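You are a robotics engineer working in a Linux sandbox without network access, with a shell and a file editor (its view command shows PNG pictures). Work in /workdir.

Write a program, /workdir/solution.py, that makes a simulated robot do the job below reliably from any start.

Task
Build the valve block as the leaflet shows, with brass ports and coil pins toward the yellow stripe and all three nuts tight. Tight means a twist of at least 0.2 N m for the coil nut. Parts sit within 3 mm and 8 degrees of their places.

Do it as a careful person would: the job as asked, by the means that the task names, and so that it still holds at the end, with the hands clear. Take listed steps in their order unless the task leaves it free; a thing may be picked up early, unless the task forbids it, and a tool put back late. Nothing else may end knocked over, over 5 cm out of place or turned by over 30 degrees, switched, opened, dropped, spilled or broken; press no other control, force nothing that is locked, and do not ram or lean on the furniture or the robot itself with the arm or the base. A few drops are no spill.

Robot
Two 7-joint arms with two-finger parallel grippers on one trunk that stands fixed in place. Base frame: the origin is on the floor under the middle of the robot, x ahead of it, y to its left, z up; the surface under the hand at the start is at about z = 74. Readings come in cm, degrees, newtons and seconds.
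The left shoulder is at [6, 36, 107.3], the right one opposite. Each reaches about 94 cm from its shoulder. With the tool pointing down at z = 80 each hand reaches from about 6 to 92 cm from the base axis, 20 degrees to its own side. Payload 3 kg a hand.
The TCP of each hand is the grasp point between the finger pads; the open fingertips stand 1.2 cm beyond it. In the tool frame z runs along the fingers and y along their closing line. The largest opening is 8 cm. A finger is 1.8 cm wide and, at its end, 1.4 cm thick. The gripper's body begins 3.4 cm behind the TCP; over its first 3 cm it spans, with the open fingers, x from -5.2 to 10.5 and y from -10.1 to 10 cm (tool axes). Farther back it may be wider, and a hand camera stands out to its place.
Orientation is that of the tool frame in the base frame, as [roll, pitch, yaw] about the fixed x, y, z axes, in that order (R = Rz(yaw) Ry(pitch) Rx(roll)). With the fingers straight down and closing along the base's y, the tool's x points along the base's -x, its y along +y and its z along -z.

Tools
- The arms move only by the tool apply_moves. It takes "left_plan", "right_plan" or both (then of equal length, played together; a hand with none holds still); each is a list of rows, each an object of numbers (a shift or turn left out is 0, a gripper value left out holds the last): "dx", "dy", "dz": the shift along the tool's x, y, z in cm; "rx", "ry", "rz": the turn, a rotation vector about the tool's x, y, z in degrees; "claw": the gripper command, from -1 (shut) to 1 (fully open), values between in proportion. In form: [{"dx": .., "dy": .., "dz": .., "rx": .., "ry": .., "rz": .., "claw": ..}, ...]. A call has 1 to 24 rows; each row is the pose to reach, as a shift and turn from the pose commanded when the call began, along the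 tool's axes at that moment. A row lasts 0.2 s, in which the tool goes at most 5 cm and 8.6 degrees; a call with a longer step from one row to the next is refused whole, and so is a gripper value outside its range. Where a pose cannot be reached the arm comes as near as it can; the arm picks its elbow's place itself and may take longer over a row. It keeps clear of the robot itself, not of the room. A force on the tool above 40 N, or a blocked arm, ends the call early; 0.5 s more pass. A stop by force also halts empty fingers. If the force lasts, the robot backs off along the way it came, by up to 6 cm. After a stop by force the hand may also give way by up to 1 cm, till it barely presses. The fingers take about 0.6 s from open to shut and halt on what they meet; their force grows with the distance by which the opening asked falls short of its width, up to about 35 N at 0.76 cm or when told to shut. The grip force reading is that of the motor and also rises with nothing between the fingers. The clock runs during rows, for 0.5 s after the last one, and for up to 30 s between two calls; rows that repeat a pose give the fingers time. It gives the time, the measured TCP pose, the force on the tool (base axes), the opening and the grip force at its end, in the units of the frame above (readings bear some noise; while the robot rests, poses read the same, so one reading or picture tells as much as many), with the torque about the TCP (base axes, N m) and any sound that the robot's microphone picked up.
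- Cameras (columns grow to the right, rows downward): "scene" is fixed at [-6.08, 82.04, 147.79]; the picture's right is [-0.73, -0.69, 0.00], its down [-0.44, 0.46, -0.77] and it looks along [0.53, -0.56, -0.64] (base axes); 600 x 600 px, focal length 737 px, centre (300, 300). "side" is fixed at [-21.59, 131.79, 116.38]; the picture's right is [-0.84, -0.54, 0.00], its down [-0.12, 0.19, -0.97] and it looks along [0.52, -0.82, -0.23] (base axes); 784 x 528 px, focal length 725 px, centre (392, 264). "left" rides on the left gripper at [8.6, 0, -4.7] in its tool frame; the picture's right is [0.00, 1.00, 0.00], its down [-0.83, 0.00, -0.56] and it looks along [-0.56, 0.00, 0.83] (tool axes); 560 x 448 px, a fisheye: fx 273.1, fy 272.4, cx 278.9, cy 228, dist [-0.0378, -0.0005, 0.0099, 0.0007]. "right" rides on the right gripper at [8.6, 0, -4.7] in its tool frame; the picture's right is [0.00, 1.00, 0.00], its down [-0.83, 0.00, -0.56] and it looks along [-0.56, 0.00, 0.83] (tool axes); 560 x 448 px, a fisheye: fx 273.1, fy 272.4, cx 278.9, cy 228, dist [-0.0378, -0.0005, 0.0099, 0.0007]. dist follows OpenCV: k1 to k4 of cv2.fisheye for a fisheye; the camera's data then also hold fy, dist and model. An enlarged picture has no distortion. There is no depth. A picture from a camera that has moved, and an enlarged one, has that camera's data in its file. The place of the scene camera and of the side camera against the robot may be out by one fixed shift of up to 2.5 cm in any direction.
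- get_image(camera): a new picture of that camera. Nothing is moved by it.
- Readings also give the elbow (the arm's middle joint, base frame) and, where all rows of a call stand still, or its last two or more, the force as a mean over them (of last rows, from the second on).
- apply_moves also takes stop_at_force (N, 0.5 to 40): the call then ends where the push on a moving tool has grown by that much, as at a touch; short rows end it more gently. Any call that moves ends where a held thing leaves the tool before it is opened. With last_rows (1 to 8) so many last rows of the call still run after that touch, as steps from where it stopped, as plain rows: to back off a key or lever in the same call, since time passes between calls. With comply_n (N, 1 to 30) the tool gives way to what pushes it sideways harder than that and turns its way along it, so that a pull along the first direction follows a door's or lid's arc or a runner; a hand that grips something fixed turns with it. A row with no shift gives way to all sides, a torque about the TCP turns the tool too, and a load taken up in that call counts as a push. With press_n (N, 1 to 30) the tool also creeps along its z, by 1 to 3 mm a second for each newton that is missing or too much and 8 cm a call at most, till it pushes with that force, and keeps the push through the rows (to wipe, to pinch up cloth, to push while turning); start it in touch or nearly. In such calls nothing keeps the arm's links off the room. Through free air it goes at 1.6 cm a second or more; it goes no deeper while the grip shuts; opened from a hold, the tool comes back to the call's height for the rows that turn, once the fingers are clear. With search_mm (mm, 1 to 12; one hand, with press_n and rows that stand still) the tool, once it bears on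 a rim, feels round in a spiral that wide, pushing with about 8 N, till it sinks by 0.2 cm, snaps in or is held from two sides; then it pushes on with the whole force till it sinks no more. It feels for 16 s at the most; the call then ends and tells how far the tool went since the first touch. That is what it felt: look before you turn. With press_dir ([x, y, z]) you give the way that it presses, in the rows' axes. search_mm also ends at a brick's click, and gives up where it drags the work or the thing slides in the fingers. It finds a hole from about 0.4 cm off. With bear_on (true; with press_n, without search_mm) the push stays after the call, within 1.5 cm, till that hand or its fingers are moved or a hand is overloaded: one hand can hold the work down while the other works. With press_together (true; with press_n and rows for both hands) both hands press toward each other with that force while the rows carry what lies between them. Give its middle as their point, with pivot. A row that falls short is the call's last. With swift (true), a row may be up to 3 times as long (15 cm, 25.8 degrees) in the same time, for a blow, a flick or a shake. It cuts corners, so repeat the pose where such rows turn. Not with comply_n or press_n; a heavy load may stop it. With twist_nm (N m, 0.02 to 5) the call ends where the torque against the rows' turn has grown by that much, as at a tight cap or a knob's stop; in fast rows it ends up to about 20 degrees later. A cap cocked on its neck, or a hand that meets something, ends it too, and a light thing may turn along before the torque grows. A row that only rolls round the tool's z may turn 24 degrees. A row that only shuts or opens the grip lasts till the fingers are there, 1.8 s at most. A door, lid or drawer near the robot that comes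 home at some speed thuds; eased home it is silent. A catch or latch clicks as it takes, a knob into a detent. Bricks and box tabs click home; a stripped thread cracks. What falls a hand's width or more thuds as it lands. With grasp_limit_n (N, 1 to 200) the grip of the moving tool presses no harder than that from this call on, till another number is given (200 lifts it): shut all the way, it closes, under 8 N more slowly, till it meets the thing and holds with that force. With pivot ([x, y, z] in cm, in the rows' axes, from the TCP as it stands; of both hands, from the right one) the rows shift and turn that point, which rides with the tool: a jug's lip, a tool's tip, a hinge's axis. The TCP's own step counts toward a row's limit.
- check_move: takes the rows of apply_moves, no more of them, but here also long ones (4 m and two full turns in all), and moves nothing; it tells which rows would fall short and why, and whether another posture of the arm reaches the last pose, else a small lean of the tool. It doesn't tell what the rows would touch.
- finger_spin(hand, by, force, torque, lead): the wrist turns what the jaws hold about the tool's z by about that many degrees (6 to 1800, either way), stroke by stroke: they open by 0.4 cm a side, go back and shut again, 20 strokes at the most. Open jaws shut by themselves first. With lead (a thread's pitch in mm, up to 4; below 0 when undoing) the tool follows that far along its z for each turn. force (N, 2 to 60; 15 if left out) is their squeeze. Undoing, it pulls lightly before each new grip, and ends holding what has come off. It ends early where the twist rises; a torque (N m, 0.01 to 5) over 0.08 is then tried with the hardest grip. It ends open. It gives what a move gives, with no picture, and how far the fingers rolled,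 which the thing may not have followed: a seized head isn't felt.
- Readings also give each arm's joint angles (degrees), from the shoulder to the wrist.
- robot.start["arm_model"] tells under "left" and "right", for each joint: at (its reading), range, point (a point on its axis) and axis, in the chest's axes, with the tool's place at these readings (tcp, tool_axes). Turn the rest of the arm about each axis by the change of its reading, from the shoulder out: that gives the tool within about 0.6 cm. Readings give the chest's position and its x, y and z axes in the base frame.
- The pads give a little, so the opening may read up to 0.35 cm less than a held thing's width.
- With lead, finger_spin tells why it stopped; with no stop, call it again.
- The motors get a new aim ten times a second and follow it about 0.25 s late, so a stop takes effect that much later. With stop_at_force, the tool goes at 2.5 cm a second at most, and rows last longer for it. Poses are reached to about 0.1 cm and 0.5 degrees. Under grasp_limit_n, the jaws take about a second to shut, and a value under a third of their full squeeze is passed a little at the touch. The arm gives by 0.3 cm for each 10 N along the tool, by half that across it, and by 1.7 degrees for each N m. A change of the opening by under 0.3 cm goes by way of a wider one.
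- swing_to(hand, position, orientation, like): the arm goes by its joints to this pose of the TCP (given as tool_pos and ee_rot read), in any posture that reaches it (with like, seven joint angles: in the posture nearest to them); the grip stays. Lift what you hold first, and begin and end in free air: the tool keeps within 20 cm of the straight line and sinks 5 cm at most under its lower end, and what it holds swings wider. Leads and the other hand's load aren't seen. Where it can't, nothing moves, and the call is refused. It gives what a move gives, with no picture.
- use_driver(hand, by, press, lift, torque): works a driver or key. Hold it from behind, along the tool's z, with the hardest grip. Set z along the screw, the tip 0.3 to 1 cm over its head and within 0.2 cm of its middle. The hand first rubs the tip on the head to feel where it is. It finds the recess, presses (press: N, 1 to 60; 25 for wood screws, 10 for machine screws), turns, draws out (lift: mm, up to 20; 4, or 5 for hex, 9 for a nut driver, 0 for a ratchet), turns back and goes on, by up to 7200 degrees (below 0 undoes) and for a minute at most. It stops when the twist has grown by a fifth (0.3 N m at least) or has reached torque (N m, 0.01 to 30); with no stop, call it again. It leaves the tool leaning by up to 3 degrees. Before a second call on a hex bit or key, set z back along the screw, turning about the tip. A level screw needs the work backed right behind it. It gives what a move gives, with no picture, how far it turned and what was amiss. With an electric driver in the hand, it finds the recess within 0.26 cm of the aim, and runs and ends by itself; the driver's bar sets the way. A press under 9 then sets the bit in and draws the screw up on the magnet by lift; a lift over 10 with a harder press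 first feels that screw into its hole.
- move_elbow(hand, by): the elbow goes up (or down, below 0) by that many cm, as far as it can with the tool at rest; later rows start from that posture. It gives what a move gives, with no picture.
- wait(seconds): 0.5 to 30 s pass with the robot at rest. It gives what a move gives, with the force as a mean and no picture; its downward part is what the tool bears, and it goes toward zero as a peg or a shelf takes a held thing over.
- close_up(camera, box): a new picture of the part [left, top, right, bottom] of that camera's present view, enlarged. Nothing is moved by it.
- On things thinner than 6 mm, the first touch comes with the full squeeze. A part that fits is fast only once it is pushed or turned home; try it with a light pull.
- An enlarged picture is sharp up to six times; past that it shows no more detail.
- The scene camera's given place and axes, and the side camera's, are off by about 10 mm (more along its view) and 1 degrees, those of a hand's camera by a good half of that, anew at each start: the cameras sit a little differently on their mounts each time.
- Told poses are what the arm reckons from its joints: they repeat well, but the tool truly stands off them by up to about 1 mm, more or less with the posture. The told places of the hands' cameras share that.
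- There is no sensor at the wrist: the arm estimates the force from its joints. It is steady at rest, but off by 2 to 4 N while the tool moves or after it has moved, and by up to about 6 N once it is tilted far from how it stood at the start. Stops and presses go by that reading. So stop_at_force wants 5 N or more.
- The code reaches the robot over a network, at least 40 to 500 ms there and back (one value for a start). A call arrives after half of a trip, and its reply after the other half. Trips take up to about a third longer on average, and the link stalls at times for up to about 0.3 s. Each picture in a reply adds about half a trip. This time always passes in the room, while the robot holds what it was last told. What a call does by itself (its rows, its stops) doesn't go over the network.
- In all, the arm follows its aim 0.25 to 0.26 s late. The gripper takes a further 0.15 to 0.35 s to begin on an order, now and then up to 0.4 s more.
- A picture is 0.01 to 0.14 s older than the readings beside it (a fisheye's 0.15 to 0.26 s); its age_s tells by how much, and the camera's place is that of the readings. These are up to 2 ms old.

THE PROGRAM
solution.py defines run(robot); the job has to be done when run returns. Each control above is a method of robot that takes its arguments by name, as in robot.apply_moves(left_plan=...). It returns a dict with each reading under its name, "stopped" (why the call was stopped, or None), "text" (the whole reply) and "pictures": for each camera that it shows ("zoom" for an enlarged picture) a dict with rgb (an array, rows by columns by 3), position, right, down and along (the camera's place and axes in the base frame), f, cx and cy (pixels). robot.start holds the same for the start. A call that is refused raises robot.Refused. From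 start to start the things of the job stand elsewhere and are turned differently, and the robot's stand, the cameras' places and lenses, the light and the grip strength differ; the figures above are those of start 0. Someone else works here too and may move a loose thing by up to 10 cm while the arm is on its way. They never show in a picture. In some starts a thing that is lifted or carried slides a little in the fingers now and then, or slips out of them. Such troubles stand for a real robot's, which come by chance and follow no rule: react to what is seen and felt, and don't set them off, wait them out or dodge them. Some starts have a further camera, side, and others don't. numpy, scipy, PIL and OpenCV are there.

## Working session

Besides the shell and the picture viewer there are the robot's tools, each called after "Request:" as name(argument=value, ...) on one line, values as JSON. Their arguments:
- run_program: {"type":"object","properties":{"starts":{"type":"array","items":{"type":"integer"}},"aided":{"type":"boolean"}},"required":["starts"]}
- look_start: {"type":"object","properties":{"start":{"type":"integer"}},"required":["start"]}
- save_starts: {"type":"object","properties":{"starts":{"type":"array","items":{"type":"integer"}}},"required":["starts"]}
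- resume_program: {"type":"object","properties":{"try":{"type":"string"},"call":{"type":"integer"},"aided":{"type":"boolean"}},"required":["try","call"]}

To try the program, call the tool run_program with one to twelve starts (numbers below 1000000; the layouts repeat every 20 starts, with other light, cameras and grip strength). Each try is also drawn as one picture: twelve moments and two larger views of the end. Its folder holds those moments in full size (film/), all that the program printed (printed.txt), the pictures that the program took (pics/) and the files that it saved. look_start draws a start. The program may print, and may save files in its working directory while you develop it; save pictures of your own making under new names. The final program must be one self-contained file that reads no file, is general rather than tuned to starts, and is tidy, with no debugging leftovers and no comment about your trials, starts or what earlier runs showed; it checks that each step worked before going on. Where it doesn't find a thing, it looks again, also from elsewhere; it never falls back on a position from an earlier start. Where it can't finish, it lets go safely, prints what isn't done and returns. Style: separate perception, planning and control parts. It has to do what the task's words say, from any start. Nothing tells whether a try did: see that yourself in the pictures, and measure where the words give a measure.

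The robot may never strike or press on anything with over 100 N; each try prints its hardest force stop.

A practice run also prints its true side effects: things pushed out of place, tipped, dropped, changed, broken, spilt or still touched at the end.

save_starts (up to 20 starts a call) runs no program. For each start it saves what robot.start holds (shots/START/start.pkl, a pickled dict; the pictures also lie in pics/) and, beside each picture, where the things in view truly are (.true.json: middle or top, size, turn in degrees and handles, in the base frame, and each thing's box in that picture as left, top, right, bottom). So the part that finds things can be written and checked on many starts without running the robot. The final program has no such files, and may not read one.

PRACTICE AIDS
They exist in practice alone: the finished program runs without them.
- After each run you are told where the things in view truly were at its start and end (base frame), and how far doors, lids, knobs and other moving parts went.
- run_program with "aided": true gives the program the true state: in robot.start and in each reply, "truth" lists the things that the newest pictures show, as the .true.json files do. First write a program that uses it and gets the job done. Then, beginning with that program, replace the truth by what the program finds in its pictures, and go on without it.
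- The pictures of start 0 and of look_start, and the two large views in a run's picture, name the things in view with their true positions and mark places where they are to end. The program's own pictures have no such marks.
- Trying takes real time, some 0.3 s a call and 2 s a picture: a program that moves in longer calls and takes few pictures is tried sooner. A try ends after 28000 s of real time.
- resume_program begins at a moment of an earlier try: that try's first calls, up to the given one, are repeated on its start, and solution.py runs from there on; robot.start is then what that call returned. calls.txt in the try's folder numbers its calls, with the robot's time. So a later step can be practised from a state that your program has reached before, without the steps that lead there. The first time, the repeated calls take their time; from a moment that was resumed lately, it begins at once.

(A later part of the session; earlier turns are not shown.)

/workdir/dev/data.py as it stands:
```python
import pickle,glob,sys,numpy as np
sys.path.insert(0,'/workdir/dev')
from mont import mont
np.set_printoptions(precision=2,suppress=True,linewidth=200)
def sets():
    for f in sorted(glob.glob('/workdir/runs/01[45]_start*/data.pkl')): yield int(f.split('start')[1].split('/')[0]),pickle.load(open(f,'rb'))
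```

Request:
run_program(starts=[1011,1012,1013,1014,1015,1016,1017,1018,1019,1020])

```text
start 1011: the program ran to its end; ended at 1433 s after 700 calls; force stops 0; side effects: none; picture: runs/036_start1011/film.png
truly, at the start (base frame, cm): valve manifold middle [47.8, 1.1, 78.5], turned -96.0 degrees; seal plate middle [44.8, 41.8, 75.6], turned -91.0 degrees; valve body middle [51.9, 32.2, 75.2], turned -16.0 degrees; solenoid coil middle [30.2, 8.0, 75.4], turned 136.0 degrees; seal plate middle [44.7, 35.6, 75.6], turned -91.0 degrees; valve body middle [45.6, 51.1, 75.2], turned 93.0 degrees; solenoid coil middle [57.2, 8.3, 75.4], turned -50.0 degrees; seal plate middle [44.6, 29.5, 75.6], turned -91.0 degrees; valve body middle [59.9, 38.0, 75.2], turned -22.0 degrees; solenoid coil middle [38.1, -6.1, 75.4], turned -122.0 degrees; coil nut middle [38.7, 5.4, 74.7], turned -58.0 degrees; coil nut middle [39.7, -19.0, 74.7], turned 165.0 degrees; coil nut middle [63.3, -17.5, 74.7], turned -73.0 degrees; leaflet middle [78.2, 23.1, 87.3], turned -80.0 degrees; seal rest middle [44.7, 35.6, 74.7], turned -91.0 degrees
truly, at the end (base frame, cm): valve manifold middle [47.7, 1.0, 78.5], turned -99.0 degrees; seal plate middle [46.9, -3.8, 77.0], turned -100.0 degrees; valve body middle [48.2, 7.1, 78.4], turned -98.0 degrees; solenoid coil middle [49.0, 7.0, 80.8], turned -99.0 degrees; seal plate middle [48.6, 7.0, 77.0], turned -100.0 degrees; valve body middle [47.4, 1.7, 78.4], turned -99.0 degrees; solenoid coil middle [48.1, 1.6, 80.8], turned -99.0 degrees; seal plate middle [47.8, 1.6, 77.0], turned -99.0 degrees; valve body middle [46.5, -3.8, 78.4], turned -101.0 degrees; solenoid coil middle [47.2, -3.9, 80.8],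 turned -101.0 degrees; coil nut middle [47.8, -4.0, 82.9], turned 167.0 degrees; coil nut middle [49.6, 6.9, 82.9], turned 19.0 degrees; coil nut middle [48.7, 1.5, 82.9], turned 142.0 degrees; blue plug middle [34.1, 64.5, 74.7], turned -90.0 degrees; blue plug middle [34.1, 70.5, 74.7], turned -90.0 degrees; blue air hose middle [46.0, 67.5, 74.3]
Station 3: the right arm stopped: stopped in row 7 (right hand): the held thing left the tool; the commanded pose is now the measured one.
Station 3: the right arm stopped: stopped in row 8 (right hand): the held thing left the tool; the commanded pose is now the measured one.

start 1012: the program ran to its end; ended at 1379 s after 646 calls; force stops 1, the hardest at 40 N; side effects: none; picture: runs/036_start1012/film.png
truly, at the start (base frame, cm): valve manifold middle [53.7, 0.3, 78.5], turned 26.0 degrees; seal plate middle [47.0, 37.1, 75.6], turned -56.0 degrees; valve body middle [40.3, 19.1, 75.2], turned 90.0 degrees; solenoid coil middle [44.6, -29.9, 75.4], turned 82.0 degrees; seal plate middle [50.5, 31.9, 75.6], turned -56.0 degrees; valve body middle [51.1, 15.6, 75.2], turned 165.0 degrees; solenoid coil middle [63.1, -16.6, 75.4], turned 170.0 degrees; seal plate middle [53.9, 26.8, 75.6], turned -56.0 degrees; valve body middle [33.5, 35.2, 75.2], turned 121.0 degrees; solenoid coil middle [56.7, -11.2, 75.4], turned 171.0 degrees; coil nut middle [36.8, -7.6, 74.7], turned 57.0 degrees; coil nut middle [47.1, -15.9, 74.7], turned -110.0 degrees; coil nut middle [34.3, -37.3, 74.7], turned -120.0 degrees; leaflet middle [83.0, 5.8, 87.3], turned -81.0 degrees
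truly, at the end (base frame, cm): valve manifold middle [53.6, 0.5, 78.5], turned 23.0 degrees; seal plate middle [58.1, 2.3, 77.0], turned 22.0 degrees; valve body middle [48.1, -2.3, 78.4], turned 23.0 degrees; solenoid coil middle [47.8, -1.5, 80.8], turned 21.0 degrees; seal plate middle [47.9, -1.9, 77.0], turned 24.0 degrees; valve body middle [53.2, -0.2, 78.4], turned 23.0 degrees; solenoid coil middle [52.9, 0.6, 80.8], turned 22.0 degrees; seal plate middle [53.1, 0.3, 77.0], turned 23.0 degrees; valve body middle [58.2, 2.0, 78.4], turned 22.0 degrees; solenoid coil middle [57.9, 2.7, 80.8], turned 21.0 degrees; coil nut middle [52.6, 1.2, 82.9], turned 33.0 degrees; coil nut middle [47.6, -1.0, 82.9], turned -129.0 degrees; coil nut middle [57.7, 3.3, 82.9], turned -114.0 degrees; blue plug middle [39.1, 59.5, 74.7], turned -90.0 degrees; blue plug middle [39.1, 65.5, 74.7], turned -90.0 degrees; green plug middle [39.1, 71.5, 74.7], turned -90.0 degrees
Station 2: no clear way for the arm.
Station 3: the fingers missed the coil.

start 1013: the program ran to its end; ended at 1469 s after 580 calls; force stops 0; side effects: none; picture: runs/036_start1013/film.png
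truly, at the start (base frame, cm): valve manifold middle [62.0, 8.5, 78.5], turned 93.0 degrees; seal plate middle [53.5, 47.8, 75.6], turned -85.0 degrees; valve body middle [69.2, 24.5, 75.2], turned -59.0 degrees; solenoid coil middle [77.8, 2.5, 75.4], turned -111.0 degrees; seal plate middle [54.1, 41.6, 75.6], turned -85.0 degrees; valve body middle [77.8, 35.8, 75.2], turned -108.0 degrees; solenoid coil middle [56.2, -21.6, 75.4], turned -16.0 degrees; seal plate middle [54.6, 35.4, 75.6], turned -85.0 degrees; valve body middle [79.3, 13.0, 75.2], turned 85.0 degrees; solenoid coil middle [50.1, 6.5, 75.4], turned -2.0 degrees; coil nut middle [68.5, 33.0, 74.7], turned -145.0 degrees; coil nut middle [78.8, -15.2, 74.7], turned 18.0 degrees; coil nut middle [71.3, -1.8, 74.7], turned 171.0 degrees; seal rest middle [54.1, 41.6, 74.7], turned -85.0 degrees
truly, at the end (base frame, cm): valve manifold middle [62.5, 8.5, 78.5], turned 88.0 degrees; seal plate middle [62.7, 13.4, 77.0], turned 89.0 degrees; valve body middle [62.7, 2.4, 78.4], turned 87.0 degrees; solenoid coil middle [62.1, 7.9, 80.8], turned 88.0 degrees; seal plate middle [62.5, 7.9, 77.0], turned 88.0 degrees; valve body middle [62.9, 7.9, 78.4], turned 88.0 degrees; solenoid coil middle [61.9, 2.4, 80.8], turned 87.0 degrees; seal plate middle [62.3, 2.4, 77.0], turned 88.0 degrees; valve body middle [63.1, 13.3, 78.4], turned 88.0 degrees; solenoid coil middle [62.3, 13.3, 80.8], turned 88.0 degrees; coil nut middle [61.3, 2.4, 82.9], turned -108.0 degrees; coil nut middle [61.5, 7.9, 82.9], turned 51.0 degrees; coil nut middle [61.6, 13.4, 82.9], turned -148.0 degrees; blue plug middle [54.0, 69.5, 74.7], turned -90.0 degrees; blue plug middle [54.0, 75.5, 74.7], turned -90.0 degrees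; green plug middle [54.0, 81.5, 74.7], turned -90.0 degrees

start 1014: the program ran to its end; ended at 1558 s after 646 calls; force stops 0; side effects: none; picture: runs/036_start1014/film.png
truly, at the start (base frame, cm): valve manifold middle [55.3, 20.2, 78.5], turned 166.0 degrees; seal plate middle [43.7, 44.4, 75.6], turned -108.0 degrees; valve body middle [56.3, 55.5, 75.2], turned 79.0 degrees; solenoid coil middle [63.2, -31.5, 75.4], turned -24.0 degrees; seal plate middle [41.8, 38.5, 75.6], turned -108.0 degrees; valve body middle [62.2, 39.7, 75.2], turned -20.0 degrees; solenoid coil middle [72.9, 2.6, 75.4], turned 21.0 degrees; seal plate middle [39.8, 32.6, 75.6], turned -108.0 degrees; valve body middle [40.1, 22.1, 75.2], turned -155.0 degrees; solenoid coil middle [58.8, 3.4, 75.4], turned 23.0 degrees; coil nut middle [42.4, 5.7, 74.7], turned 35.0 degrees; coil nut middle [47.0, -28.2, 74.7], turned 45.0 degrees; coil nut middle [45.9, -19.1, 74.7], turned 22.0 degrees; leaflet middle [88.7, 4.6, 87.3], turned -90.0 degrees; seal rest middle [41.8, 38.5, 74.7], turned -108.0 degrees
truly, at the end (base frame, cm): valve manifold middle [55.1, 20.2, 78.5], turned 161.0 degrees; seal plate middle [55.7, 20.0, 77.0], turned 161.0 degrees; valve body middle [61.0, 18.6, 78.4], turned 160.0 degrees; solenoid coil middle [60.8, 17.9, 80.8], turned 159.0 degrees; seal plate middle [60.9, 18.3, 77.0], turned 160.0 degrees; valve body middle [55.8, 20.4, 78.4], turned 160.0 degrees; solenoid coil middle [50.3, 21.5, 80.8], turned 159.0 degrees; seal plate middle [50.5, 21.8, 77.0], turned 161.0 degrees; valve body middle [50.6, 22.2, 78.4], turned 161.0 degrees; solenoid coil middle [55.6, 19.7, 80.8], turned 160.0 degrees; coil nut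 middle [50.1, 20.9, 82.9], turned 158.0 degrees; coil nut middle [60.6, 17.3, 82.9], turned 164.0 degrees; coil nut middle [55.3, 19.1, 82.9], turned 129.0 degrees; blue plug middle [44.1, 69.5, 74.7], turned -90.0 degrees; blue plug middle [44.1, 75.5, 74.7], turned -90.0 degrees; green plug middle [44.1, 81.5, 74.7], turned -90.0 degrees
Station 2: the left arm stopped: stopped in row 11 (left hand): the held thing left the tool; the commanded pose is now the measured one.
Station 3: the coil is not where it was.

start 1015: the program ran to its end; ended at 1217 s after 586 calls; force stops 0; side effects: none; picture: runs/036_start1015/film.png
truly, at the start (base frame, cm): valve manifold middle [50.2, 12.7, 78.5], turned 147.0 degrees; seal plate middle [37.7, 43.7, 75.6], turned -100.0 degrees; valve body middle [31.2, 56.9, 75.2], turned -28.0 degrees; solenoid coil middle [61.6, -24.3, 75.4], turned -171.0 degrees; seal plate middle [36.6, 37.6, 75.6], turned -100.0 degrees; valve body middle [52.2, 52.7, 75.2], turned 60.0 degrees; solenoid coil middle [36.6, -5.4, 75.4], turned 73.0 degrees; seal plate middle [35.5, 31.5, 75.6], turned -100.0 degrees; valve body middle [54.6, 42.2, 75.2], turned 88.0 degrees; solenoid coil middle [57.6, -14.7, 75.4], turned -48.0 degrees; coil nut middle [37.0, -13.3, 74.7], turned 53.0 degrees; coil nut middle [35.2, 13.4, 74.7], turned -170.0 degrees; coil nut middle [60.6, -3.3, 74.7], turned 89.0 degrees; leaflet middle [76.3, 14.0, 87.3], turned -85.0 degrees; seal rest middle [36.6, 37.6, 74.7], turned -100.0 degrees
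truly, at the end (base frame, cm): valve manifold middle [50.1, 12.8, 78.5], turned 146.0 degrees; seal plate middle [46.0, 15.5, 77.0], turned 146.0 degrees; valve body middle [55.4, 9.7, 78.4], turned 146.0 degrees; solenoid coil middle [54.9, 9.1, 80.8], turned 145.0 degrees; seal plate middle [50.6, 12.5, 77.0], turned 146.0 degrees; valve body middle [50.8, 12.8, 78.4], turned 146.0 degrees; solenoid coil middle [45.8, 15.2, 80.8], turned 145.0 degrees; seal plate middle [55.2, 9.4, 77.0], turned 146.0 degrees; valve body middle [46.3, 15.9, 78.4], turned 145.0 degrees; solenoid coil middle [50.4, 12.1, 80.8], turned 145.0 degrees; coil nut middle [54.6, 8.6, 82.9], turned 158.0 degrees; coil nut middle [50.1, 11.6, 82.9], turned -72.0 degrees; coil nut middle [45.5, 14.7, 82.9], turned -161.0 degrees; blue plug middle [34.1, 69.5, 74.7], turned -90.0 degrees; blue plug middle [34.1, 75.5, 74.7], turned -90.0 degrees; blue air hose middle [46.0, 72.5, 74.3]

start 1016: the program ran to its end; ended at 1552 s after 653 calls; force stops 0; side effects: none; picture: runs/036_start1016/film.png
truly, at the start (base frame, cm): valve manifold middle [45.6, 9.3, 78.5], turned -57.0 degrees; seal plate middle [48.0, 35.8, 75.6], turned -110.0 degrees; valve body middle [39.3, 49.1, 75.2], turned -169.0 degrees; solenoid coil middle [44.5, -8.5, 75.4], turned -29.0 degrees; seal plate middle [46.0, 30.0, 75.6], turned -110.0 degrees; valve body middle [71.3, 31.4, 75.2], turned -19.0 degrees; solenoid coil middle [60.4, 7.1, 75.4], turned -141.0 degrees; seal plate middle [43.9, 24.2, 75.6], turned -110.0 degrees; valve body middle [64.2, 54.7, 75.2], turned 135.0 degrees; solenoid coil middle [57.6, -6.9, 75.4], turned -155.0 degrees; coil nut middle [69.5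, -11.8, 74.7], turned -34.0 degrees; coil nut middle [70.8, -2.6, 74.7], turned -64.0 degrees; coil nut middle [70.7, -23.9, 74.7], turned -135.0 degrees; seal rest middle [46.0, 30.0, 74.7], turned -110.0 degrees; leaflet middle [90.4, 18.0, 87.3], turned -93.0 degrees
truly, at the end (base frame, cm): valve manifold middle [45.7, 9.2, 78.5], turned -61.0 degrees; seal plate middle [42.7, 14.5, 77.0], turned -60.0 degrees; valve body middle [42.4, 14.3, 78.4], turned -62.0 degrees; solenoid coil middle [43.0, 14.6, 80.8], turned -62.0 degrees; seal plate middle [45.4, 9.7, 77.0], turned -61.0 degrees; valve body middle [45.0, 9.5, 78.4], turned -61.0 degrees; solenoid coil middle [45.7, 9.9, 80.8], turned -62.0 degrees; seal plate middle [48.0, 4.9, 77.0], turned -61.0 degrees; valve body middle [47.7, 4.7, 78.4], turned -62.0 degrees; solenoid coil middle [48.3, 5.1, 80.8], turned -62.0 degrees; coil nut middle [46.2, 10.2, 82.9], turned -148.0 degrees; coil nut middle [48.9, 5.4, 82.9], turned -180.0 degrees; coil nut middle [43.6, 15.0, 82.9], turned 119.0 degrees; blue plug middle [44.1, 69.5, 74.7], turned -90.0 degrees; blue plug middle [44.1, 75.5, 74.7], turned -90.0 degrees; green plug middle [44.1, 81.5, 74.7], turned -90.0 degrees
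Station 1: the blue body is not where it was.
Station 2: the left arm stopped: stopped in row 1 (left hand): the held thing left the tool; the commanded pose is now the measured one.

start 1017: the program ran to its end; ended at 1302 s after 613 calls; force stops 0; side effects: none; picture: runs/036_start1017/film.png
truly, at the start (base frame, cm): valve manifold middle [59.2, 16.1, 78.5], turned -91.0 degrees; seal plate middle [49.0, 49.0, 75.6], turned -86.0 degrees; valve body middle [82.1, 45.5, 75.2], turned -158.0 degrees; solenoid coil middle [46.7, -6.9, 75.4], turned -19.0 degrees; seal plate middle [49.4, 42.8, 75.6], turned -86.0 degrees; valve body middle [67.6, 24.3, 75.2], turned 13.0 degrees; solenoid coil middle [49.8, -15.3, 75.4], turned 5.0 degrees; seal plate middle [49.9, 36.6, 75.6], turned -86.0 degrees; valve body middle [71.1, 7.3, 75.2], turned -33.0 degrees; solenoid coil middle [50.4, 14.9, 75.4], turned 162.0 degrees; coil nut middle [50.6, 24.7, 74.7], turned -86.0 degrees; coil nut middle [43.5, 14.4, 74.7], turned 140.0 degrees; coil nut middle [58.2, -5.4, 74.7], turned 81.0 degrees; seal rest middle [49.4, 42.8, 74.7], turned -86.0 degrees; leaflet middle [89.8, 15.8, 87.3], turned -84.0 degrees
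truly, at the end (base frame, cm): valve manifold middle [59.3, 15.9, 78.5], turned -92.0 degrees; seal plate middle [59.2, 11.0, 77.0], turned -92.0 degrees; valve body middle [59.1, 22.0, 78.4], turned -91.0 degrees; solenoid coil middle [59.8, 16.5, 80.8], turned -93.0 degrees; seal plate middle [59.4, 16.5, 77.0], turned -92.0 degrees; valve body middle [59.0, 16.5, 78.4], turned -92.0 degrees; solenoid coil middle [59.9, 22.0, 80.8], turned -93.0 degrees; seal plate middle [59.5, 22.0, 77.0], turned -91.0 degrees; valve body middle [58.8, 11.0, 78.4], turned -93.0 degrees; solenoid coil middle [59.6, 11.0, 80.8], turned -93.0 degrees; coil nut middle [60.2, 11.0, 82.9], turned 134.0 degrees; coil nut middle [60.5, 22.0, 82.9], turned 12.0 degrees; coil nut middle [60.3, 16.5, 82.9], turned -59.0 degrees; blue plug middle [44.0, 69.5, 74.7], turned -90.0 degrees; blue plug middle [44.0, 75.5, 74.7], turned -90.0 degrees; green plug middle [44.0, 81.5, 74.7], turned -90.0 degrees

start 1018: the program ran to its end; ended at 1392 s after 612 calls; force stops 0; side effects: none; picture: runs/036_start1018/film.png
truly, at the start (base frame, cm): valve manifold middle [51.2, 4.3, 78.5], turned 16.0 degrees; seal plate middle [34.6, 41.2, 75.6], turned -68.0 degrees; valve body middle [29.5, 16.0, 75.2], turned -25.0 degrees; solenoid coil middle [47.4, -5.6, 75.4], turned 119.0 degrees; seal plate middle [36.9, 35.4, 75.6], turned -68.0 degrees; valve body middle [49.5, 28.2, 75.2], turned 141.0 degrees; solenoid coil middle [49.3, -22.3, 75.4], turned -64.0 degrees; seal plate middle [39.3, 29.7, 75.6], turned -68.0 degrees; valve body middle [54.6, 42.8, 75.2], turned 172.0 degrees; solenoid coil middle [59.6, -23.9, 75.4], turned 178.0 degrees; coil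 nut middle [36.6, -18.6, 74.7], turned 164.0 degrees; coil nut middle [30.0, 0.3, 74.7], turned -164.0 degrees; coil nut middle [32.0, -12.3, 74.7], turned -47.0 degrees; leaflet middle [76.1, 14.7, 87.3], turned -95.0 degrees
truly, at the end (base frame, cm): valve manifold middle [51.2, 4.0, 78.5], turned 13.0 degrees; seal plate middle [56.0, 5.1, 77.0], turned 13.0 degrees; valve body middle [45.4, 2.2, 78.4], turned 13.0 degrees; solenoid coil middle [55.9, 5.5, 80.8], turned 13.0 degrees; seal plate middle [50.7, 3.8, 77.0], turned 13.0 degrees; valve body middle [50.7, 3.5, 78.4], turned 13.0 degrees; solenoid coil middle [45.2, 3.0, 80.8], turned 12.0 degrees; seal plate middle [45.3, 2.6, 77.0], turned 13.0 degrees; valve body middle [56.1, 4.7, 78.4], turned 13.0 degrees; solenoid coil middle [50.6, 4.2, 80.8], turned 13.0 degrees; coil nut middle [45.1, 3.6, 82.9], turned 140.0 degrees; coil nut middle [55.8, 6.1, 82.9], turned 169.0 degrees; coil nut middle [50.4, 4.8, 82.9], turned -79.0 degrees; blue plug middle [34.0, 59.5, 74.7], turned -90.0 degrees; blue plug middle [34.0, 65.5, 74.7], turned -90.0 degrees; blue air hose middle [46.0, 62.5, 74.3]
Station 3: the left arm stopped: stopped in row 17 (left hand): the held thing left the tool; the commanded pose is now the measured one.

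start 1019: the program ran to its end; ended at 1184 s after 550 calls; force stops 0; side effects: none; picture: runs/036_start1019/film.png
truly, at the start (base frame, cm): valve manifold middle [50.0, 20.7, 78.5], turned 31.0 degrees; seal plate middle [44.6, 53.3, 75.6], turned -83.0 degrees; valve body middle [57.6, 38.6, 75.2], turned -154.0 degrees; solenoid coil middle [46.8, -18.3, 75.4], turned 28.0 degrees; seal plate middle [45.4, 47.1, 75.6], turned -83.0 degrees; valve body middle [60.2, 49.3, 75.2], turned -79.0 degrees; solenoid coil middle [49.0, 2.0, 75.4], turned -28.0 degrees; seal plate middle [46.1, 41.0, 75.6], turned -83.0 degrees; valve body middle [63.5, 2.0, 75.2], turned -43.0 degrees; solenoid coil middle [59.5, -14.4, 75.4], turned -105.0 degrees; coil nut middle [35.9, -5.3, 74.7], turned 179.0 degrees; coil nut middle [63.3, -26.0, 74.7], turned -150.0 degrees; coil nut middle [47.9, -11.3, 74.7], turned 32.0 degrees; seal rest middle [45.4, 47.1, 74.7], turned -83.0 degrees; leaflet middle [83.2, 19.9, 87.3], turned -91.0 degrees
truly, at the end (base frame, cm): valve manifold middle [50.2, 20.7, 78.5], turned 30.0 degrees; seal plate middle [54.4, 23.1, 77.0], turned 30.0 degrees; valve body middle [45.2, 17.2, 78.4], turned 31.0 degrees; solenoid coil middle [44.8, 17.9, 80.8], turned 30.0 degrees; seal plate middle [49.7, 20.3, 77.0], turned 31.0 degrees; valve body middle [49.9, 20.0, 78.4], turned 30.0 degrees; solenoid coil middle [54.2, 23.5, 80.8], turned 29.0 degrees; seal plate middle [45.0, 17.5, 77.0], turned 31.0 degrees; valve body middle [54.6, 22.8, 78.4], turned 30.0 degrees; solenoid coil middle [49.5, 20.7, 80.8], turned 30.0 degrees; coil nut middle [53.9, 24.0, 82.9], turned 175.0 degrees; coil nut middle [44.5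, 18.4, 82.9], turned -149.0 degrees; coil nut middle [49.2, 21.2, 82.9], turned 30.0 degrees; blue plug middle [39.0, 69.5, 74.7], turned -90.0 degrees; blue plug middle [39.0, 75.5, 74.7], turned -90.0 degrees; seal rest middle [45.4, 47.1, 74.7], turned -83.0 degrees

start 1020: the program ran to its end; ended at 1325 s after 598 calls; force stops 0; side effects: none; picture: runs/036_start1020/film.png
truly, at the start (base frame, cm): valve manifold middle [46.7, 7.9, 78.5], turned -176.0 degrees; seal plate middle [45.9, 47.8, 75.6], turned -105.0 degrees; valve body middle [54.1, 37.5, 75.2], turned 178.0 degrees; solenoid coil middle [55.1, 21.7, 75.4], turned -62.0 degrees; seal plate middle [44.3, 41.8, 75.6], turned -105.0 degrees; valve body middle [43.5, 62.4, 75.2], turned 20.0 degrees; solenoid coil middle [65.1, -7.8, 75.4], turned -173.0 degrees; seal plate middle [42.7, 35.8, 75.6], turned -105.0 degrees; valve body middle [33.9, 23.6, 75.2], turned 142.0 degrees; solenoid coil middle [37.9, -7.9, 75.4], turned -131.0 degrees; coil nut middle [50.7, -11.9, 74.7], turned -179.0 degrees; coil nut middle [60.3, -25.1, 74.7], turned -169.0 degrees; coil nut middle [59.5, -18.7, 74.7], turned -62.0 degrees; leaflet middle [75.5, 18.6, 87.3], turned -86.0 degrees; seal rest middle [44.3, 41.8, 74.7], turned -105.0 degrees
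truly, at the end (base frame, cm): valve manifold middle [46.6, 8.1, 78.5], turned -180.0 degrees; seal plate middle [41.7, 8.1, 77.0], turned 180.0 degrees; valve body middle [52.7, 8.6, 78.4], turned 180.0 degrees; solenoid coil middle [52.7, 7.8, 80.8], turned 180.0 degrees; seal plate middle [47.1, 8.2, 77.0], turned 180.0 degrees; valve body middle [47.2, 8.6, 78.4], turned 179.0 degrees; solenoid coil middle [47.1, 7.8, 80.8], turned 179.0 degrees; seal plate middle [52.6, 8.1, 77.0], turned 180.0 degrees; valve body middle [41.6, 8.5, 78.4], turned 179.0 degrees; solenoid coil middle [41.7, 7.7, 80.8], turned 179.0 degrees; coil nut middle [41.7, 7.1, 82.9], turned -49.0 degrees; coil nut middle [52.7, 7.1, 82.9], turned -31.0 degrees; coil nut middle [47.2, 7.1, 82.9], turned 65.0 degrees; blue plug middle [34.1, 69.5, 74.7], turned -90.0 degrees; blue plug middle [34.1, 75.5, 74.7], turned -90.0 degrees; blue air hose middle [46.0, 72.5, 74.3]
```

```bash
cd /workdir; ls runs/036_start1012; grep -n -i "force\b\|stopped" runs/036_start1012/calls.txt | cut -c1-260 | head -30; sed -n 1,3p runs/036_start1012/calls.txt | cut -c1-300; cd dev; cat ends.py; python3 ends.py 036
```

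```text
calls.txt
film
film.png
pics
printed.txt
solution.py
1 1.6 s apply_moves
2 3.7 s apply_moves
3 3.7 s get_image
from lib import *
ims=[]
for d in sorted(glob.glob(f'/workdir/runs/{sys.argv[1]}*')):
    F=sorted(glob.glob(d+'/pics/*zoom*.png'),key=lambda f:int(f.split('/')[-1].split('_')[0]))
    if F:
        im=cv2.resize(cv2.imread(F[-3])[::-1,::-1,::-1],(400,400)); im=np.clip(im*(120/np.median(im))**.7,0,255).astype('u1'); cv2.putText(im,d.split('start')[1],(4,390),0,.8,(255,255,255),2); ims.append(im)
sheet(ims,4,.9)
```

View /tmp/m.png

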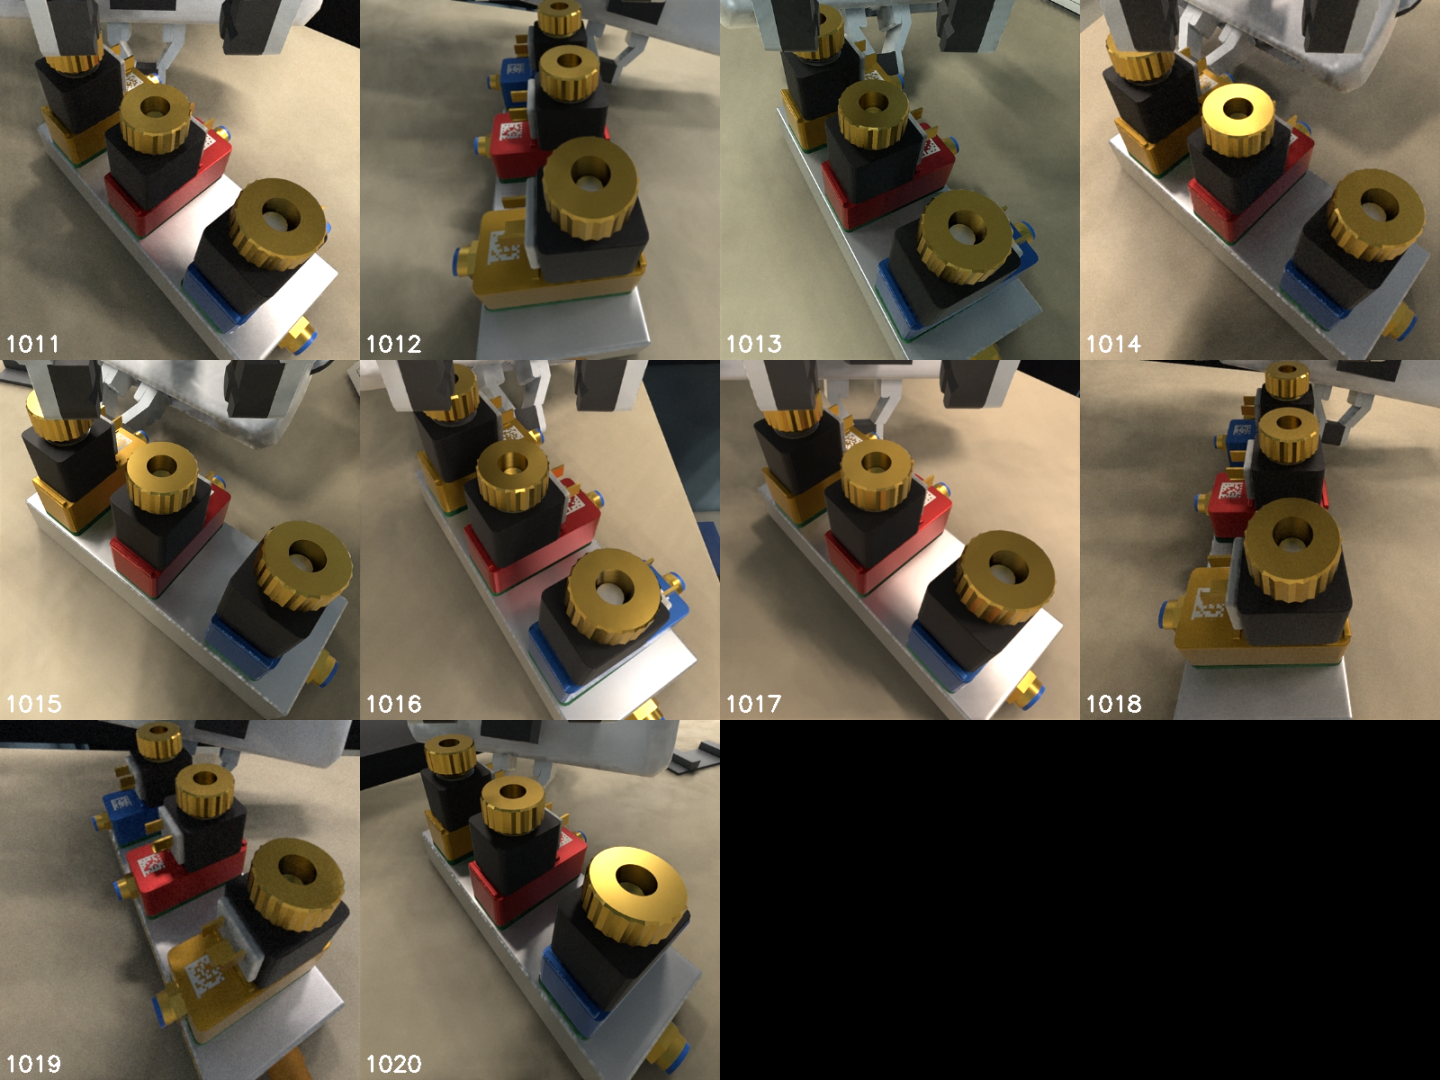

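```bash
cd /workdir; cat runs/036_start1012/printed.txt; awk '{printf "%s:%s:%s ", $1,$2,substr($4,1,2); if (NF>4) printf "[%s]", $0} END {print ""}' runs/036_start1012/calls.txt | cut -c1-5000; ls runs/036_start1012/film
```

```text
Station 2: no clear way for the arm.
Station 3: the fingers missed the coil.
1:1.6:ap 2:3.7:ap 3:3.7:ge 4:5.8:ap 5:5.9:ge 6:7.8:ap 7:9.3:sw 8:10.0:ap 9:10.1:ge 10:11.9:ap 11:13.9:ap 12:15.4:sw 13:16.1:ap 14:16.2:ge 15:18.1:ap 16:18.1:ge 17:20.0:ap 18:20.0:ge 19:32.2:ap 20:32.3:cl 21:36.1:ap 22:36.1:cl 23:40.1:ap 24:40.2:cl 25:44.2:ap 26:45.5:sw 27:46.3:ap 28:46.4:cl 29:50.5:ap 30:50.6:cl 31:57.0:ap 32:59.4:ap 33:64.2:ap 34:66.8:ap 35:66.9:cl 36:71.1:ap 37:71.1:cl 38:75.2:ap 39:75.2:cl 40:79.2:ap 41:79.2:cl 42:83.4:ap 43:84.8:sw 44:85.6:ap 45:85.7:cl 46:119.1:ap 47:121.3:ap 48:121.3:cl 49:125.0:ap 50:126.8:ap 51:128.4:ap 52:128.5:cl 53:131.5:ap 54:134.9:ap 55:135.0:cl 56:136.1:cl 57:137.5:ap 58:138.5:ap 59:140.3:ap 60:143.5:ap 61:147.9:ap 62:149.1:ap 63:151.2:ap 64:151.3:cl 65:156.6:ap 66:157.5:mo 67:158.4:mo 68:161.4:ap 69:161.4:ge 70:163.6:ap 71:163.7:ge 72:165.8:ap 73:166.9:sw 74:168.1:sw 75:168.8:ap 76:168.9:ge 77:171.1:ap 78:172.9:ap 79:173.0:ge 80:174.8:ap 81:174.8:ge 82:176.6:ap 83:176.7:ge 84:201.3:ap 85:206.2:ap 86:209.8:ap 87:209.9:cl 88:216.2:ap 89:219.8:ap 90:224.6:ap 91:227.6:ap 92:228.7:sw 93:229.9:sw 94:230.7:ap 95:230.8:cl 96:234.3:ap 97:236.1:ap 98:237.8:ap 99:237.8:cl 100:240.8:ap 101:245.7:ap 102:249.7:ap 103:251.0:sw 104:252.2:sw 105:253.5:sw 106:254.3:ap 107:254.3:cl 108:255.2:cl 109:256.2:ap 110:257.2:ap 111:258.8:ap 112:261.9:ap 113:266.1:ap 114:267.0:ap 115:269.4:ap 116:269.5:cl 117:274.2:ap 118:279.1:ap 119:279.9:ap 120:280.0:cl 121:283.4:ap 122:285.2:ap 123:286.9:ap 124:287.0:cl 125:290.0:ap 126:293.4:ap 127:293.5:cl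 128:294.3:cl 129:295.4:ap 130:296.3:ap 131:298.1:ap 132:301.3:ap 133:305.5:ap 134:306.7:ap 135:309.1:ap 136:309.1:cl 137:313.9:ap 138:315.4:sw 139:316.2:ap 140:316.3:cl 141:321.0:ap 142:322.8:ap 143:324.5:ap 144:324.6:cl 145:327.6:ap 146:330.4:ap 147:330.5:cl 148:331.3:cl 149:332.4:ap 150:333.3:ap 151:335.1:ap 152:338.3:ap 153:342.3:ap 154:343.8:ap 155:345.9:ap 156:346.0:cl 157:352.3:ap 158:353.7:sw 159:354.5:ap 160:358.1:ap 161:358.2:cl 162:363.0:ap 163:364.8:ap 164:366.4:ap 165:366.5:cl 166:369.6:ap 167:374.2:ap 168:374.2:cl 169:375.1:cl 170:376.2:ap 171:377.2:ap 172:378.9:ap 173:382.1:ap 174:386.2:ap 175:387.1:ap 176:390.3:ap 177:391.4:ap 178:392.4:ap 179:395.6:ap 180:396.9:ap 181:397.9:ap 182:401.1:ap 183:402.3:ap 184:403.8:ap 185:406.0:ap 186:406.0:cl 187:412.1:ap 188:412.1:cl 189:420.4:ap 190:423.2:ap 191:424.5:sw 192:425.3:ap 193:425.4:cl 194:430.8:ap 195:432.5:ap 196:433.9:ap 197:434.0:cl 198:437.0:ap 199:441.3:ap 200:442.6:sw 201:443.4:ap 202:443.5:cl 203:444.4:cl 204:445.4:ap 205:446.4:ap 206:448.2:ap 207:451.4:ap 208:455.5:ap 209:456.7:ap 210:458.9:ap 211:459.0:cl 212:465.1:ap 213:466.3:sw 214:467.5:sw 215:468.3:ap 216:470.7:ap 217:472.1:sw 218:476.1:ap 219:476.2:cl 220:482.6:ap 221:484.4:ap 222:486.1:ap 223:486.2:cl 224:489.3:ap 225:492.1:ap 226:492.2:cl 227:493.0:cl 228:494.0:ap 229:495.0:ap 230:496.8:ap 231:500.0:ap 232:502.6:ap 233:503.7:ap 234:505.5:ap 235:505.6:cl 236:509.1:ap 237:509.2:cl 238:515.5:ap 239:517.3:ap 240:519.0:ap 241:519.0:cl 242:522.1:ap 243:527.0:ap 244:528.2:sw 245:529.4:sw 246:530.2:ap 247:530.3:cl 248:531.0:cl 249:532.0:ap 250:533.0:ap 251:534.6:ap 252:537.7:ap 253:540.4:ap 254:541.5:ap 255:543.3:ap 256:543.4:cl 257:549.2:ap 258:550.1:ap 259:550.2:cl 260:556.7:ap 261:558.4:ap 262:560.1:ap 263:561.3:ap 264:564.1:ap 265:565.0:mo 266:565.9:mo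 267:569.3:ap 268:570.8:sw 269:571.6:ap 270:571.6:ge 271:573.5:ap 272:573.6:ge 273:574.8:ap 274:576.2:sw 275:577.6:ap 276:577.7:ge 277:579.5:ap 278:582.1:ap 279:583.4:sw 280:584.5:sw 281:585.4:ap 282:585.5:ge 283:587.5:ap 284:587.6:ge 285:589.6:ap 286:591.1:sw 287:591.9:ap 288:591.9:ge 289:607.9:ap 290:610.9:ap 291:612.2:sw 292:613.4:ap 293:613.5:cl 294:619.5:ap 295:622.9:ap 296:625.9:ap 297:626.0:cl 298:632.5:ap 299:634.2:ap 300:635.7:ap 301:635.8:cl 302:638.9:ap 303:643.3:ap 304:643.4:cl 305:644.4:cl 306:645.4:ap 307:646.4:ap 308:648.2:ap 309:651.4:ap 310:654.0:ap 311:655.1:ap 312:656.9:ap 313:657.0:cl 314:663.6:ap 315:664.8:ap 316:664.9:cl 317:667.5:ap 318:669.2:ap 319:670.9:ap 320:671.0:cl 321:674.2:ap 322:676.0:ap 323:676.1:cl 324:677.0:cl 325:678.1:ap 326:679.0:ap 327:682.1:ap 328:686.9:ap 329:688.8:ap 330:693.6:ap 331:694.4:ap 332:695.1:ap 333:697.9:ap 334:700.7:ap 335:701.5:ap 336:704.3:ap 337:707.0:ap 338:707.8:ap 339:710.6:ap 340:713.2:ap 341:714.1:ap 342:716.9:ap 343:719.5:ap 344:720.3:ap 345:723.8:ap 346:726.6:ap 347:727.5:ap 348:730.1:ap 349:732.7:ap 350:734.2:ap 351:736.8:ap 352:739.4:ap 353:740.2:ap 354:742.0:ap 355:743.5:ap 356:745.1:ap 357:745.2:cl 358:748.4:ap 359:748.4:cl 360:750.9:ap 361:752.7:ap 362:754.4:ap 363:754.5:cl 364:757.7:ap 365:759.7:ap 366:759.8:cl 367:760.7:cl 368:761.7:ap 369:762.7:ap 370:764.8:ap 371:769.6:ap 372:770.6:ap 373:775.5:ap 374:776.2:ap 375:777.0:ap 376:779.8:ap 377:782.4:ap 378:783.1:ap 379:786.9:ap 380:789.7:ap 381:791.2:ap 382:794.0:ap 383:796.8:ap 384:797.5:ap 385:800.3:ap 386:803.1:ap 387:803.9:ap 388:806.6:ap 389:809.5:ap 390:810.3:ap 391:813.1:ap 392:816.0:ap 393:816.7:ap 394:819.5:ap 395:822.1:ap 396:822.9:ap 397:824.9:ap
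00_0s.png
01_46s.png
02_85s.png
03_161s.png
04_254s.png
05_358s.png
06_443s.png
07_611s.png
08_836s.png
09_1035s.png
10_1210s.png
11_1379s.png
```

View /workdir/runs/036_start1012/film.png

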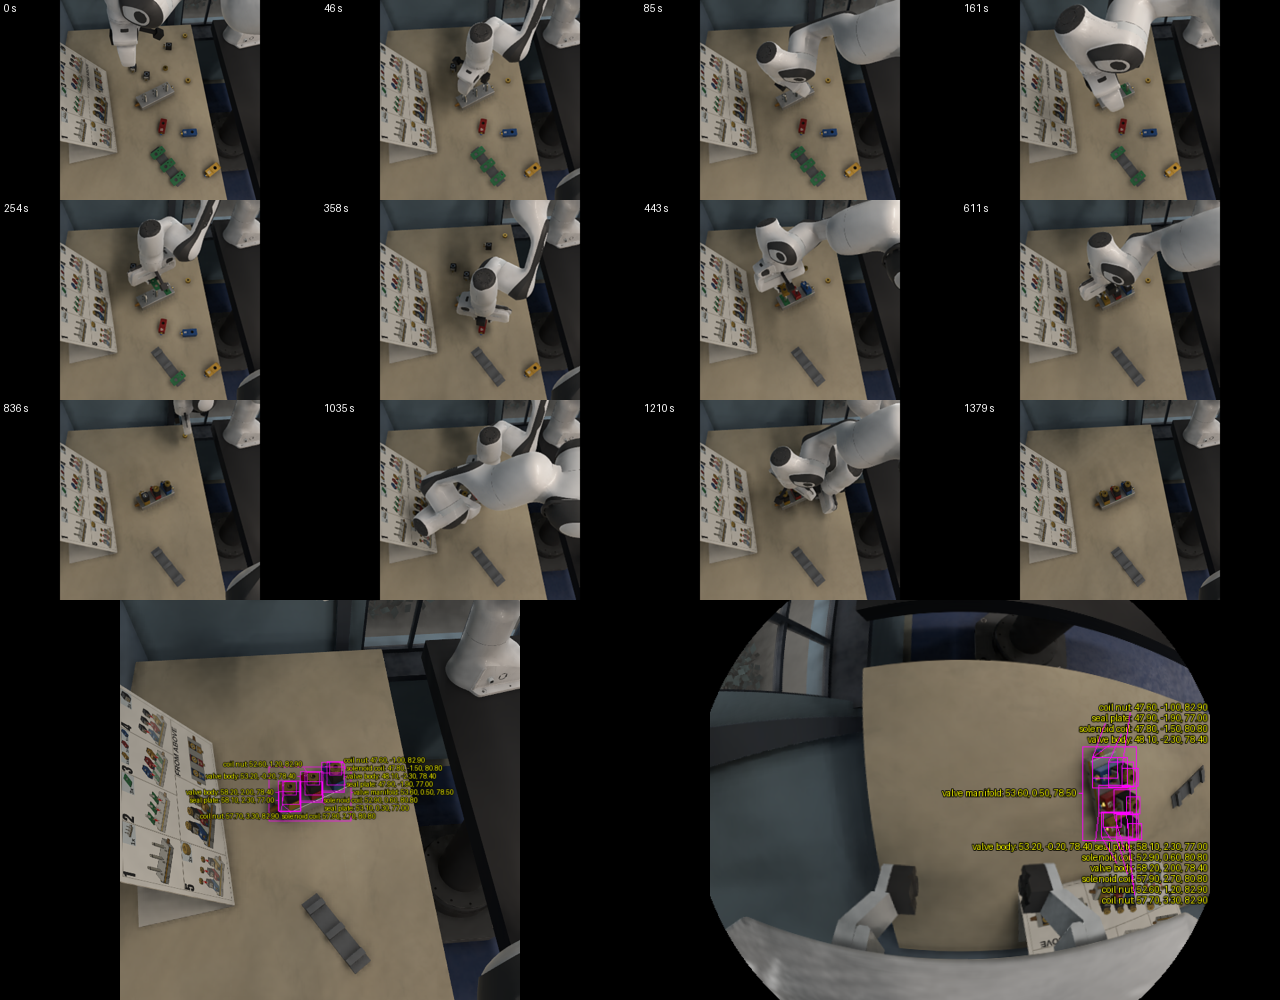

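```bash
cd /workdir; ls runs/036_start1012/pics | grep png | tr '\n' ' ' | cut -c1-2500; cat dev/lib.py | head -50; awk 'NR>397{printf "%s:%s:%s ", $1,$2,substr($4,1,2)} END {print ""}' runs/036_start1012/calls.txt | cut -c700-5000
```

```text
000_left.png 000_right.png 000_scene.png 000_side.png 003_left.png 006_left.png 010_left.png 016_right.png 019_right.png 021_right.png 024_zoom.png 026_zoom.png 029_zoom.png 034_zoom.png 037_zoom.png 044_zoom.png 047_zoom.png 049_zoom.png 052_zoom.png 057_zoom.png 061_zoom.png 066_zoom.png 070_zoom.png 071_zoom.png 081_zoom.png 087_left.png 089_left.png 094_left.png 098_right.png 100_right.png 102_right.png 107_zoom.png 117_zoom.png 121_zoom.png 131_zoom.png 132_zoom.png 141_zoom.png 145_zoom.png 150_zoom.png 153_zoom.png 154_zoom.png 163_zoom.png 167_zoom.png 172_zoom.png 175_zoom.png 176_zoom.png 185_zoom.png 191_zoom.png 195_zoom.png 198_zoom.png 199_zoom.png 218_zoom.png 220_zoom.png 226_zoom.png 230_zoom.png 236_zoom.png 237_zoom.png 245_zoom.png 254_zoom.png 258_zoom.png 262_zoom.png 263_zoom.png 271_zoom.png 273_zoom.png 278_zoom.png 284_zoom.png 285_zoom.png 293_zoom.png 297_zoom.png 308_right.png 310_right.png 314_right.png 321_left.png 323_left.png 327_left.png 333_zoom.png 337_zoom.png 341_zoom.png 345_zoom.png 346_zoom.png 354_zoom.png 357_zoom.png 361_zoom.png 364_zoom.png 365_zoom.png 400_zoom.png 402_zoom.png 407_zoom.png 410_zoom.png 411_zoom.png 445_zoom.png 449_zoom.png 461_zoom.png 463_zoom.png 467_zoom.png 470_zoom.png 471_zoom.png 506_zoom.png 515_zoom.png 567_zoom.png 586_zoom.png 638_zoom.png 650_zoom.png 694_zoom.png 
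from data import *
import time
for f in ('a_geo','b_see','c_kin'): exec(open(f'/workdir/src/{f}.py').read())
def true_pose(t):
    off={'seal plate':(0,1,0),'valve body':(0,1.4,0),'solenoid coil':(0,.6,0),'valve manifold':(-.6,0,0)}.get(t['name'],(0,0,0))
    return shift(*t['centre'][:2],t['foot_top_z'][0])@turn('z',t['yaw'])@shift(*off)
def campose(p):
    T=shift(*p['position']); T[:3,:3]=Rotation.from_matrix(np.c_[p['right'],p['down'],p['along']]).as_matrix(); return T
def draw(rgb,view,model,pose,txt='',gain=1.3):
    im=np.clip(rgb*gain,0,255).astype('u1').copy(); im[view.hidden>0]//=2
    e=Edges(view,model,pose,.1); er=abs(e.errors(pose))
    for p,w,x in zip(view.project(moved(pose,e.points)),e.weights,er):
        cv2.circle(im,tuple(np.round(p*4).astype(int).tolist()),4,(0,0,255) if w==0 else (0,255,0) if x<.025 else (255,255,0) if x<.05 else (255,0,0),-1,cv2.LINE_AA,2)
    im=np.ascontiguousarray(im[::-1,::-1]); cv2.putText(im,txt,(4,550),0,.7,(255,255,255),2); return im
exec(open('/workdir/src/d_plan.py').read())
K={k.name:k for k in (PLATE,*BODIES,COIL,NUT)}
np.set_printoptions(precision=2,suppress=True,linewidth=200)
def load_view(run,n):
    import glob
    f=glob.glob(f'/workdir/runs/{run}*/v{n}.pkl')[0]; d=pickle.load(open(f,'rb')); p=dict(d['pic'],rgb=cv2.imread(f[:-3]+'jpg')[...,::-1])
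    v=View(p,d['tool']@d['told'],d['hue']).corrected(d['error']).without(hand_boxes(d['width']+.35,d['tool'])[:7])
    b=Bench(); b.leaflet=d['leaflet']; b.manifold=d['manifold']; b.stacks=[[K[n] for n in s_] for s_ in d['stacks']]; b.loose=[Thing(K[n],p_) for n,p_ in d['loose']]
    d['rgb']=p['rgb']; d['other']=[Box(*x) for x in d['other']]
    d['held']=[Thing(K[d['load'][0]],d['tool']@d['load'][1]).box(.3)] if d['load'] else []
    return v,b,d
def truths(d,name=None):
    tr=d['truth']; tr=tr if isinstance(tr,list) else sum(tr.values(),[])
    return [t for t in tr if name in (None,t['name'])]
def sheet(ims,cols,s=1.0,out='/tmp/m.png'):
    h=max(i.shape[0] for i in ims); w=max(i.shape[1] for i in ims); ims=[np.pad(i,((0,h-i.shape[0]),(0,w-i.shape[1]),(0,0))) for i in ims]; ims+=[0*ims[0]]*(-len(ims)%cols)
    cv2.imwrite(out,cv2.resize(np.vstack([np.hstack(ims[i:i+cols]) for i in range(0,len(ims),cols)])[...,::-1],None,fx=s,fy=s,interpolation=cv2.INTER_AREA))
def run_views(run):
    """Views of a run without hooks: name -> (view, rgb)."""
    import json
    d=glob.glob(f'/workdir/runs/{run}*/pics')[0]; out={}; F={s:sorted(glob.glob(f'{d}/*_{s}.json'),key=lambda f:int(f.split('/')[-1].split('_')[0]))[1] for s in ('left','right')}; P={s:dict(json.load(open(f)),rgb=cv2.imread(f[:-4]+'png')[...,::-1]) for s,f in F.items()}; hue={s:table_tone(View(p,camera_pose(p),0.)) for s,p in P.items()}
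    for f in sorted(glob.glob(d+'/*.json')):
        name=f.split('/')[-1][:-5]; s=name.split('_')[1]
        if s in hue:
            p=json.load(open(f)); p['rgb']=cv2.imread(f[:-4]+'png')[...,::-1]; out[name]=(View(p,camera_pose(p),hue[s]),p['rgb'])
    return out
ap 452:941.0:ap 453:943.7:ap 454:944.5:ap 455:946.3:ap 456:947.9:ap 457:949.5:ap 458:949.5:cl 459:956.6:ap 460:960.4:ap 461:961.7:sw 462:963.0:sw 463:963.7:ap 464:966.8:ap 465:968.0:ap 466:970.6:ap 467:970.6:cl 468:972.2:ap 469:973.6:ap 470:975.2:ap 471:976.4:ap 472:981.2:ap 473:982.4:ap 474:985.1:ap 475:986.3:ap 476:991.0:ap 477:992.2:ap 478:994.8:ap 479:996.0:ap 480:1000.8:ap 481:1001.9:ap 482:1004.5:ap 483:1005.7:ap 484:1010.5:ap 485:1011.7:ap 486:1014.2:ap 487:1015.4:ap 488:1020.2:ap 489:1021.7:ap 490:1024.3:ap 491:1025.5:ap 492:1031.0:ap 493:1032.3:ap 494:1034.8:ap 495:1036.0:ap 496:1041.6:ap 497:1042.8:ap 498:1045.4:ap 499:1046.6:ap 500:1051.4:ap 501:1052.5:ap 502:1055.1:ap 503:1056.3:ap 504:1061.1:ap 505:1062.2:ap 506:1064.8:ap 507:1066.0:ap 508:1070.8:ap 509:1072.0:ap 510:1074.6:ap 511:1075.8:ap 512:1080.6:ap 513:1081.6:ap 514:1082.4:ap 515:1084.0:ap 516:1085.3:ap 517:1085.4:cl 518:1088.9:ap 519:1090.0:ap 520:1093.0:ap 521:1103.3:ap 522:1104.5:sw 523:1105.7:sw 524:1106.4:ap 525:1109.2:ap 526:1110.5:sw 527:1111.2:ap 528:1117.0:ap 529:1117.8:ap 530:1118.5:ap 531:1123.4:ap 532:1125.0:ap 533:1126.4:sw 534:1127.2:ap 535:1127.2:cl 536:1129.0:ap 537:1130.5:ap 538:1132.0:ap 539:1133.1:ap 540:1137.5:ap 541:1138.7:ap 542:1141.1:ap 543:1142.3:ap 544:1146.7:ap 545:1148.3:ap 546:1150.7:ap 547:1151.9:ap 548:1157.4:ap 549:1159.6:ap 550:1162.0:ap 551:1163.2:ap 552:1167.5:ap 553:1168.7:ap 554:1171.1:ap 555:1172.3:ap 556:1176.7:ap 557:1177.8:ap 558:1180.2:ap 559:1181.2:ap 560:1185.6:ap 561:1187.1:ap 562:1189.5:ap 563:1190.7:ap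 564:1193.0:ap 565:1194.2:ap 566:1195.5:ap 567:1196.7:ap 568:1197.9:ap 569:1199.4:ap 570:1200.2:ap 571:1201.5:ap 572:1205.9:ap 573:1207.4:ap 574:1209.8:ap 575:1211.0:ap 576:1215.8:ap 577:1217.3:ap 578:1219.7:ap 579:1220.8:ap 580:1225.2:ap 581:1226.7:ap 582:1227.5:ap 583:1229.3:ap 584:1230.7:ap 585:1230.7:cl 586:1236.4:ap 587:1238.0:ap 588:1238.7:ap 589:1244.4:ap 590:1245.2:ap 591:1252.0:ap 592:1252.8:ap 593:1255.8:ap 594:1257.5:ap 595:1263.1:ap 596:1264.7:ap 597:1264.8:cl 598:1267.5:ap 599:1269.0:ap 600:1270.8:ap 601:1272.0:ap 602:1277.2:ap 603:1278.4:ap 604:1281.0:ap 605:1282.2:ap 606:1287.8:ap 607:1288.9:ap 608:1291.5:ap 609:1292.7:ap 610:1297.5:ap 611:1298.7:ap 612:1301.3:ap 613:1302.5:ap 614:1307.2:ap 615:1308.4:ap 616:1311.0:ap 617:1312.0:ap 618:1318.0:ap 619:1319.2:ap 620:1321.7:ap 621:1322.9:ap 622:1325.6:ap 623:1326.7:ap 624:1327.9:ap 625:1329.1:ap 626:1332.3:ap 627:1333.8:ap 628:1335.2:ap 629:1336.4:ap 630:1342.5:ap 631:1343.7:ap 632:1346.3:ap 633:1347.5:ap 634:1353.8:ap 635:1355.0:ap 636:1355.8:ap 637:1357.6:ap 638:1359.0:ap 639:1359.0:cl 640:1364.8:ap 641:1366.3:ap 642:1367.5:ap 643:1370.5:ap 644:1374.1:ap 645:1375.5:sw 646:1378.6:ap 
```

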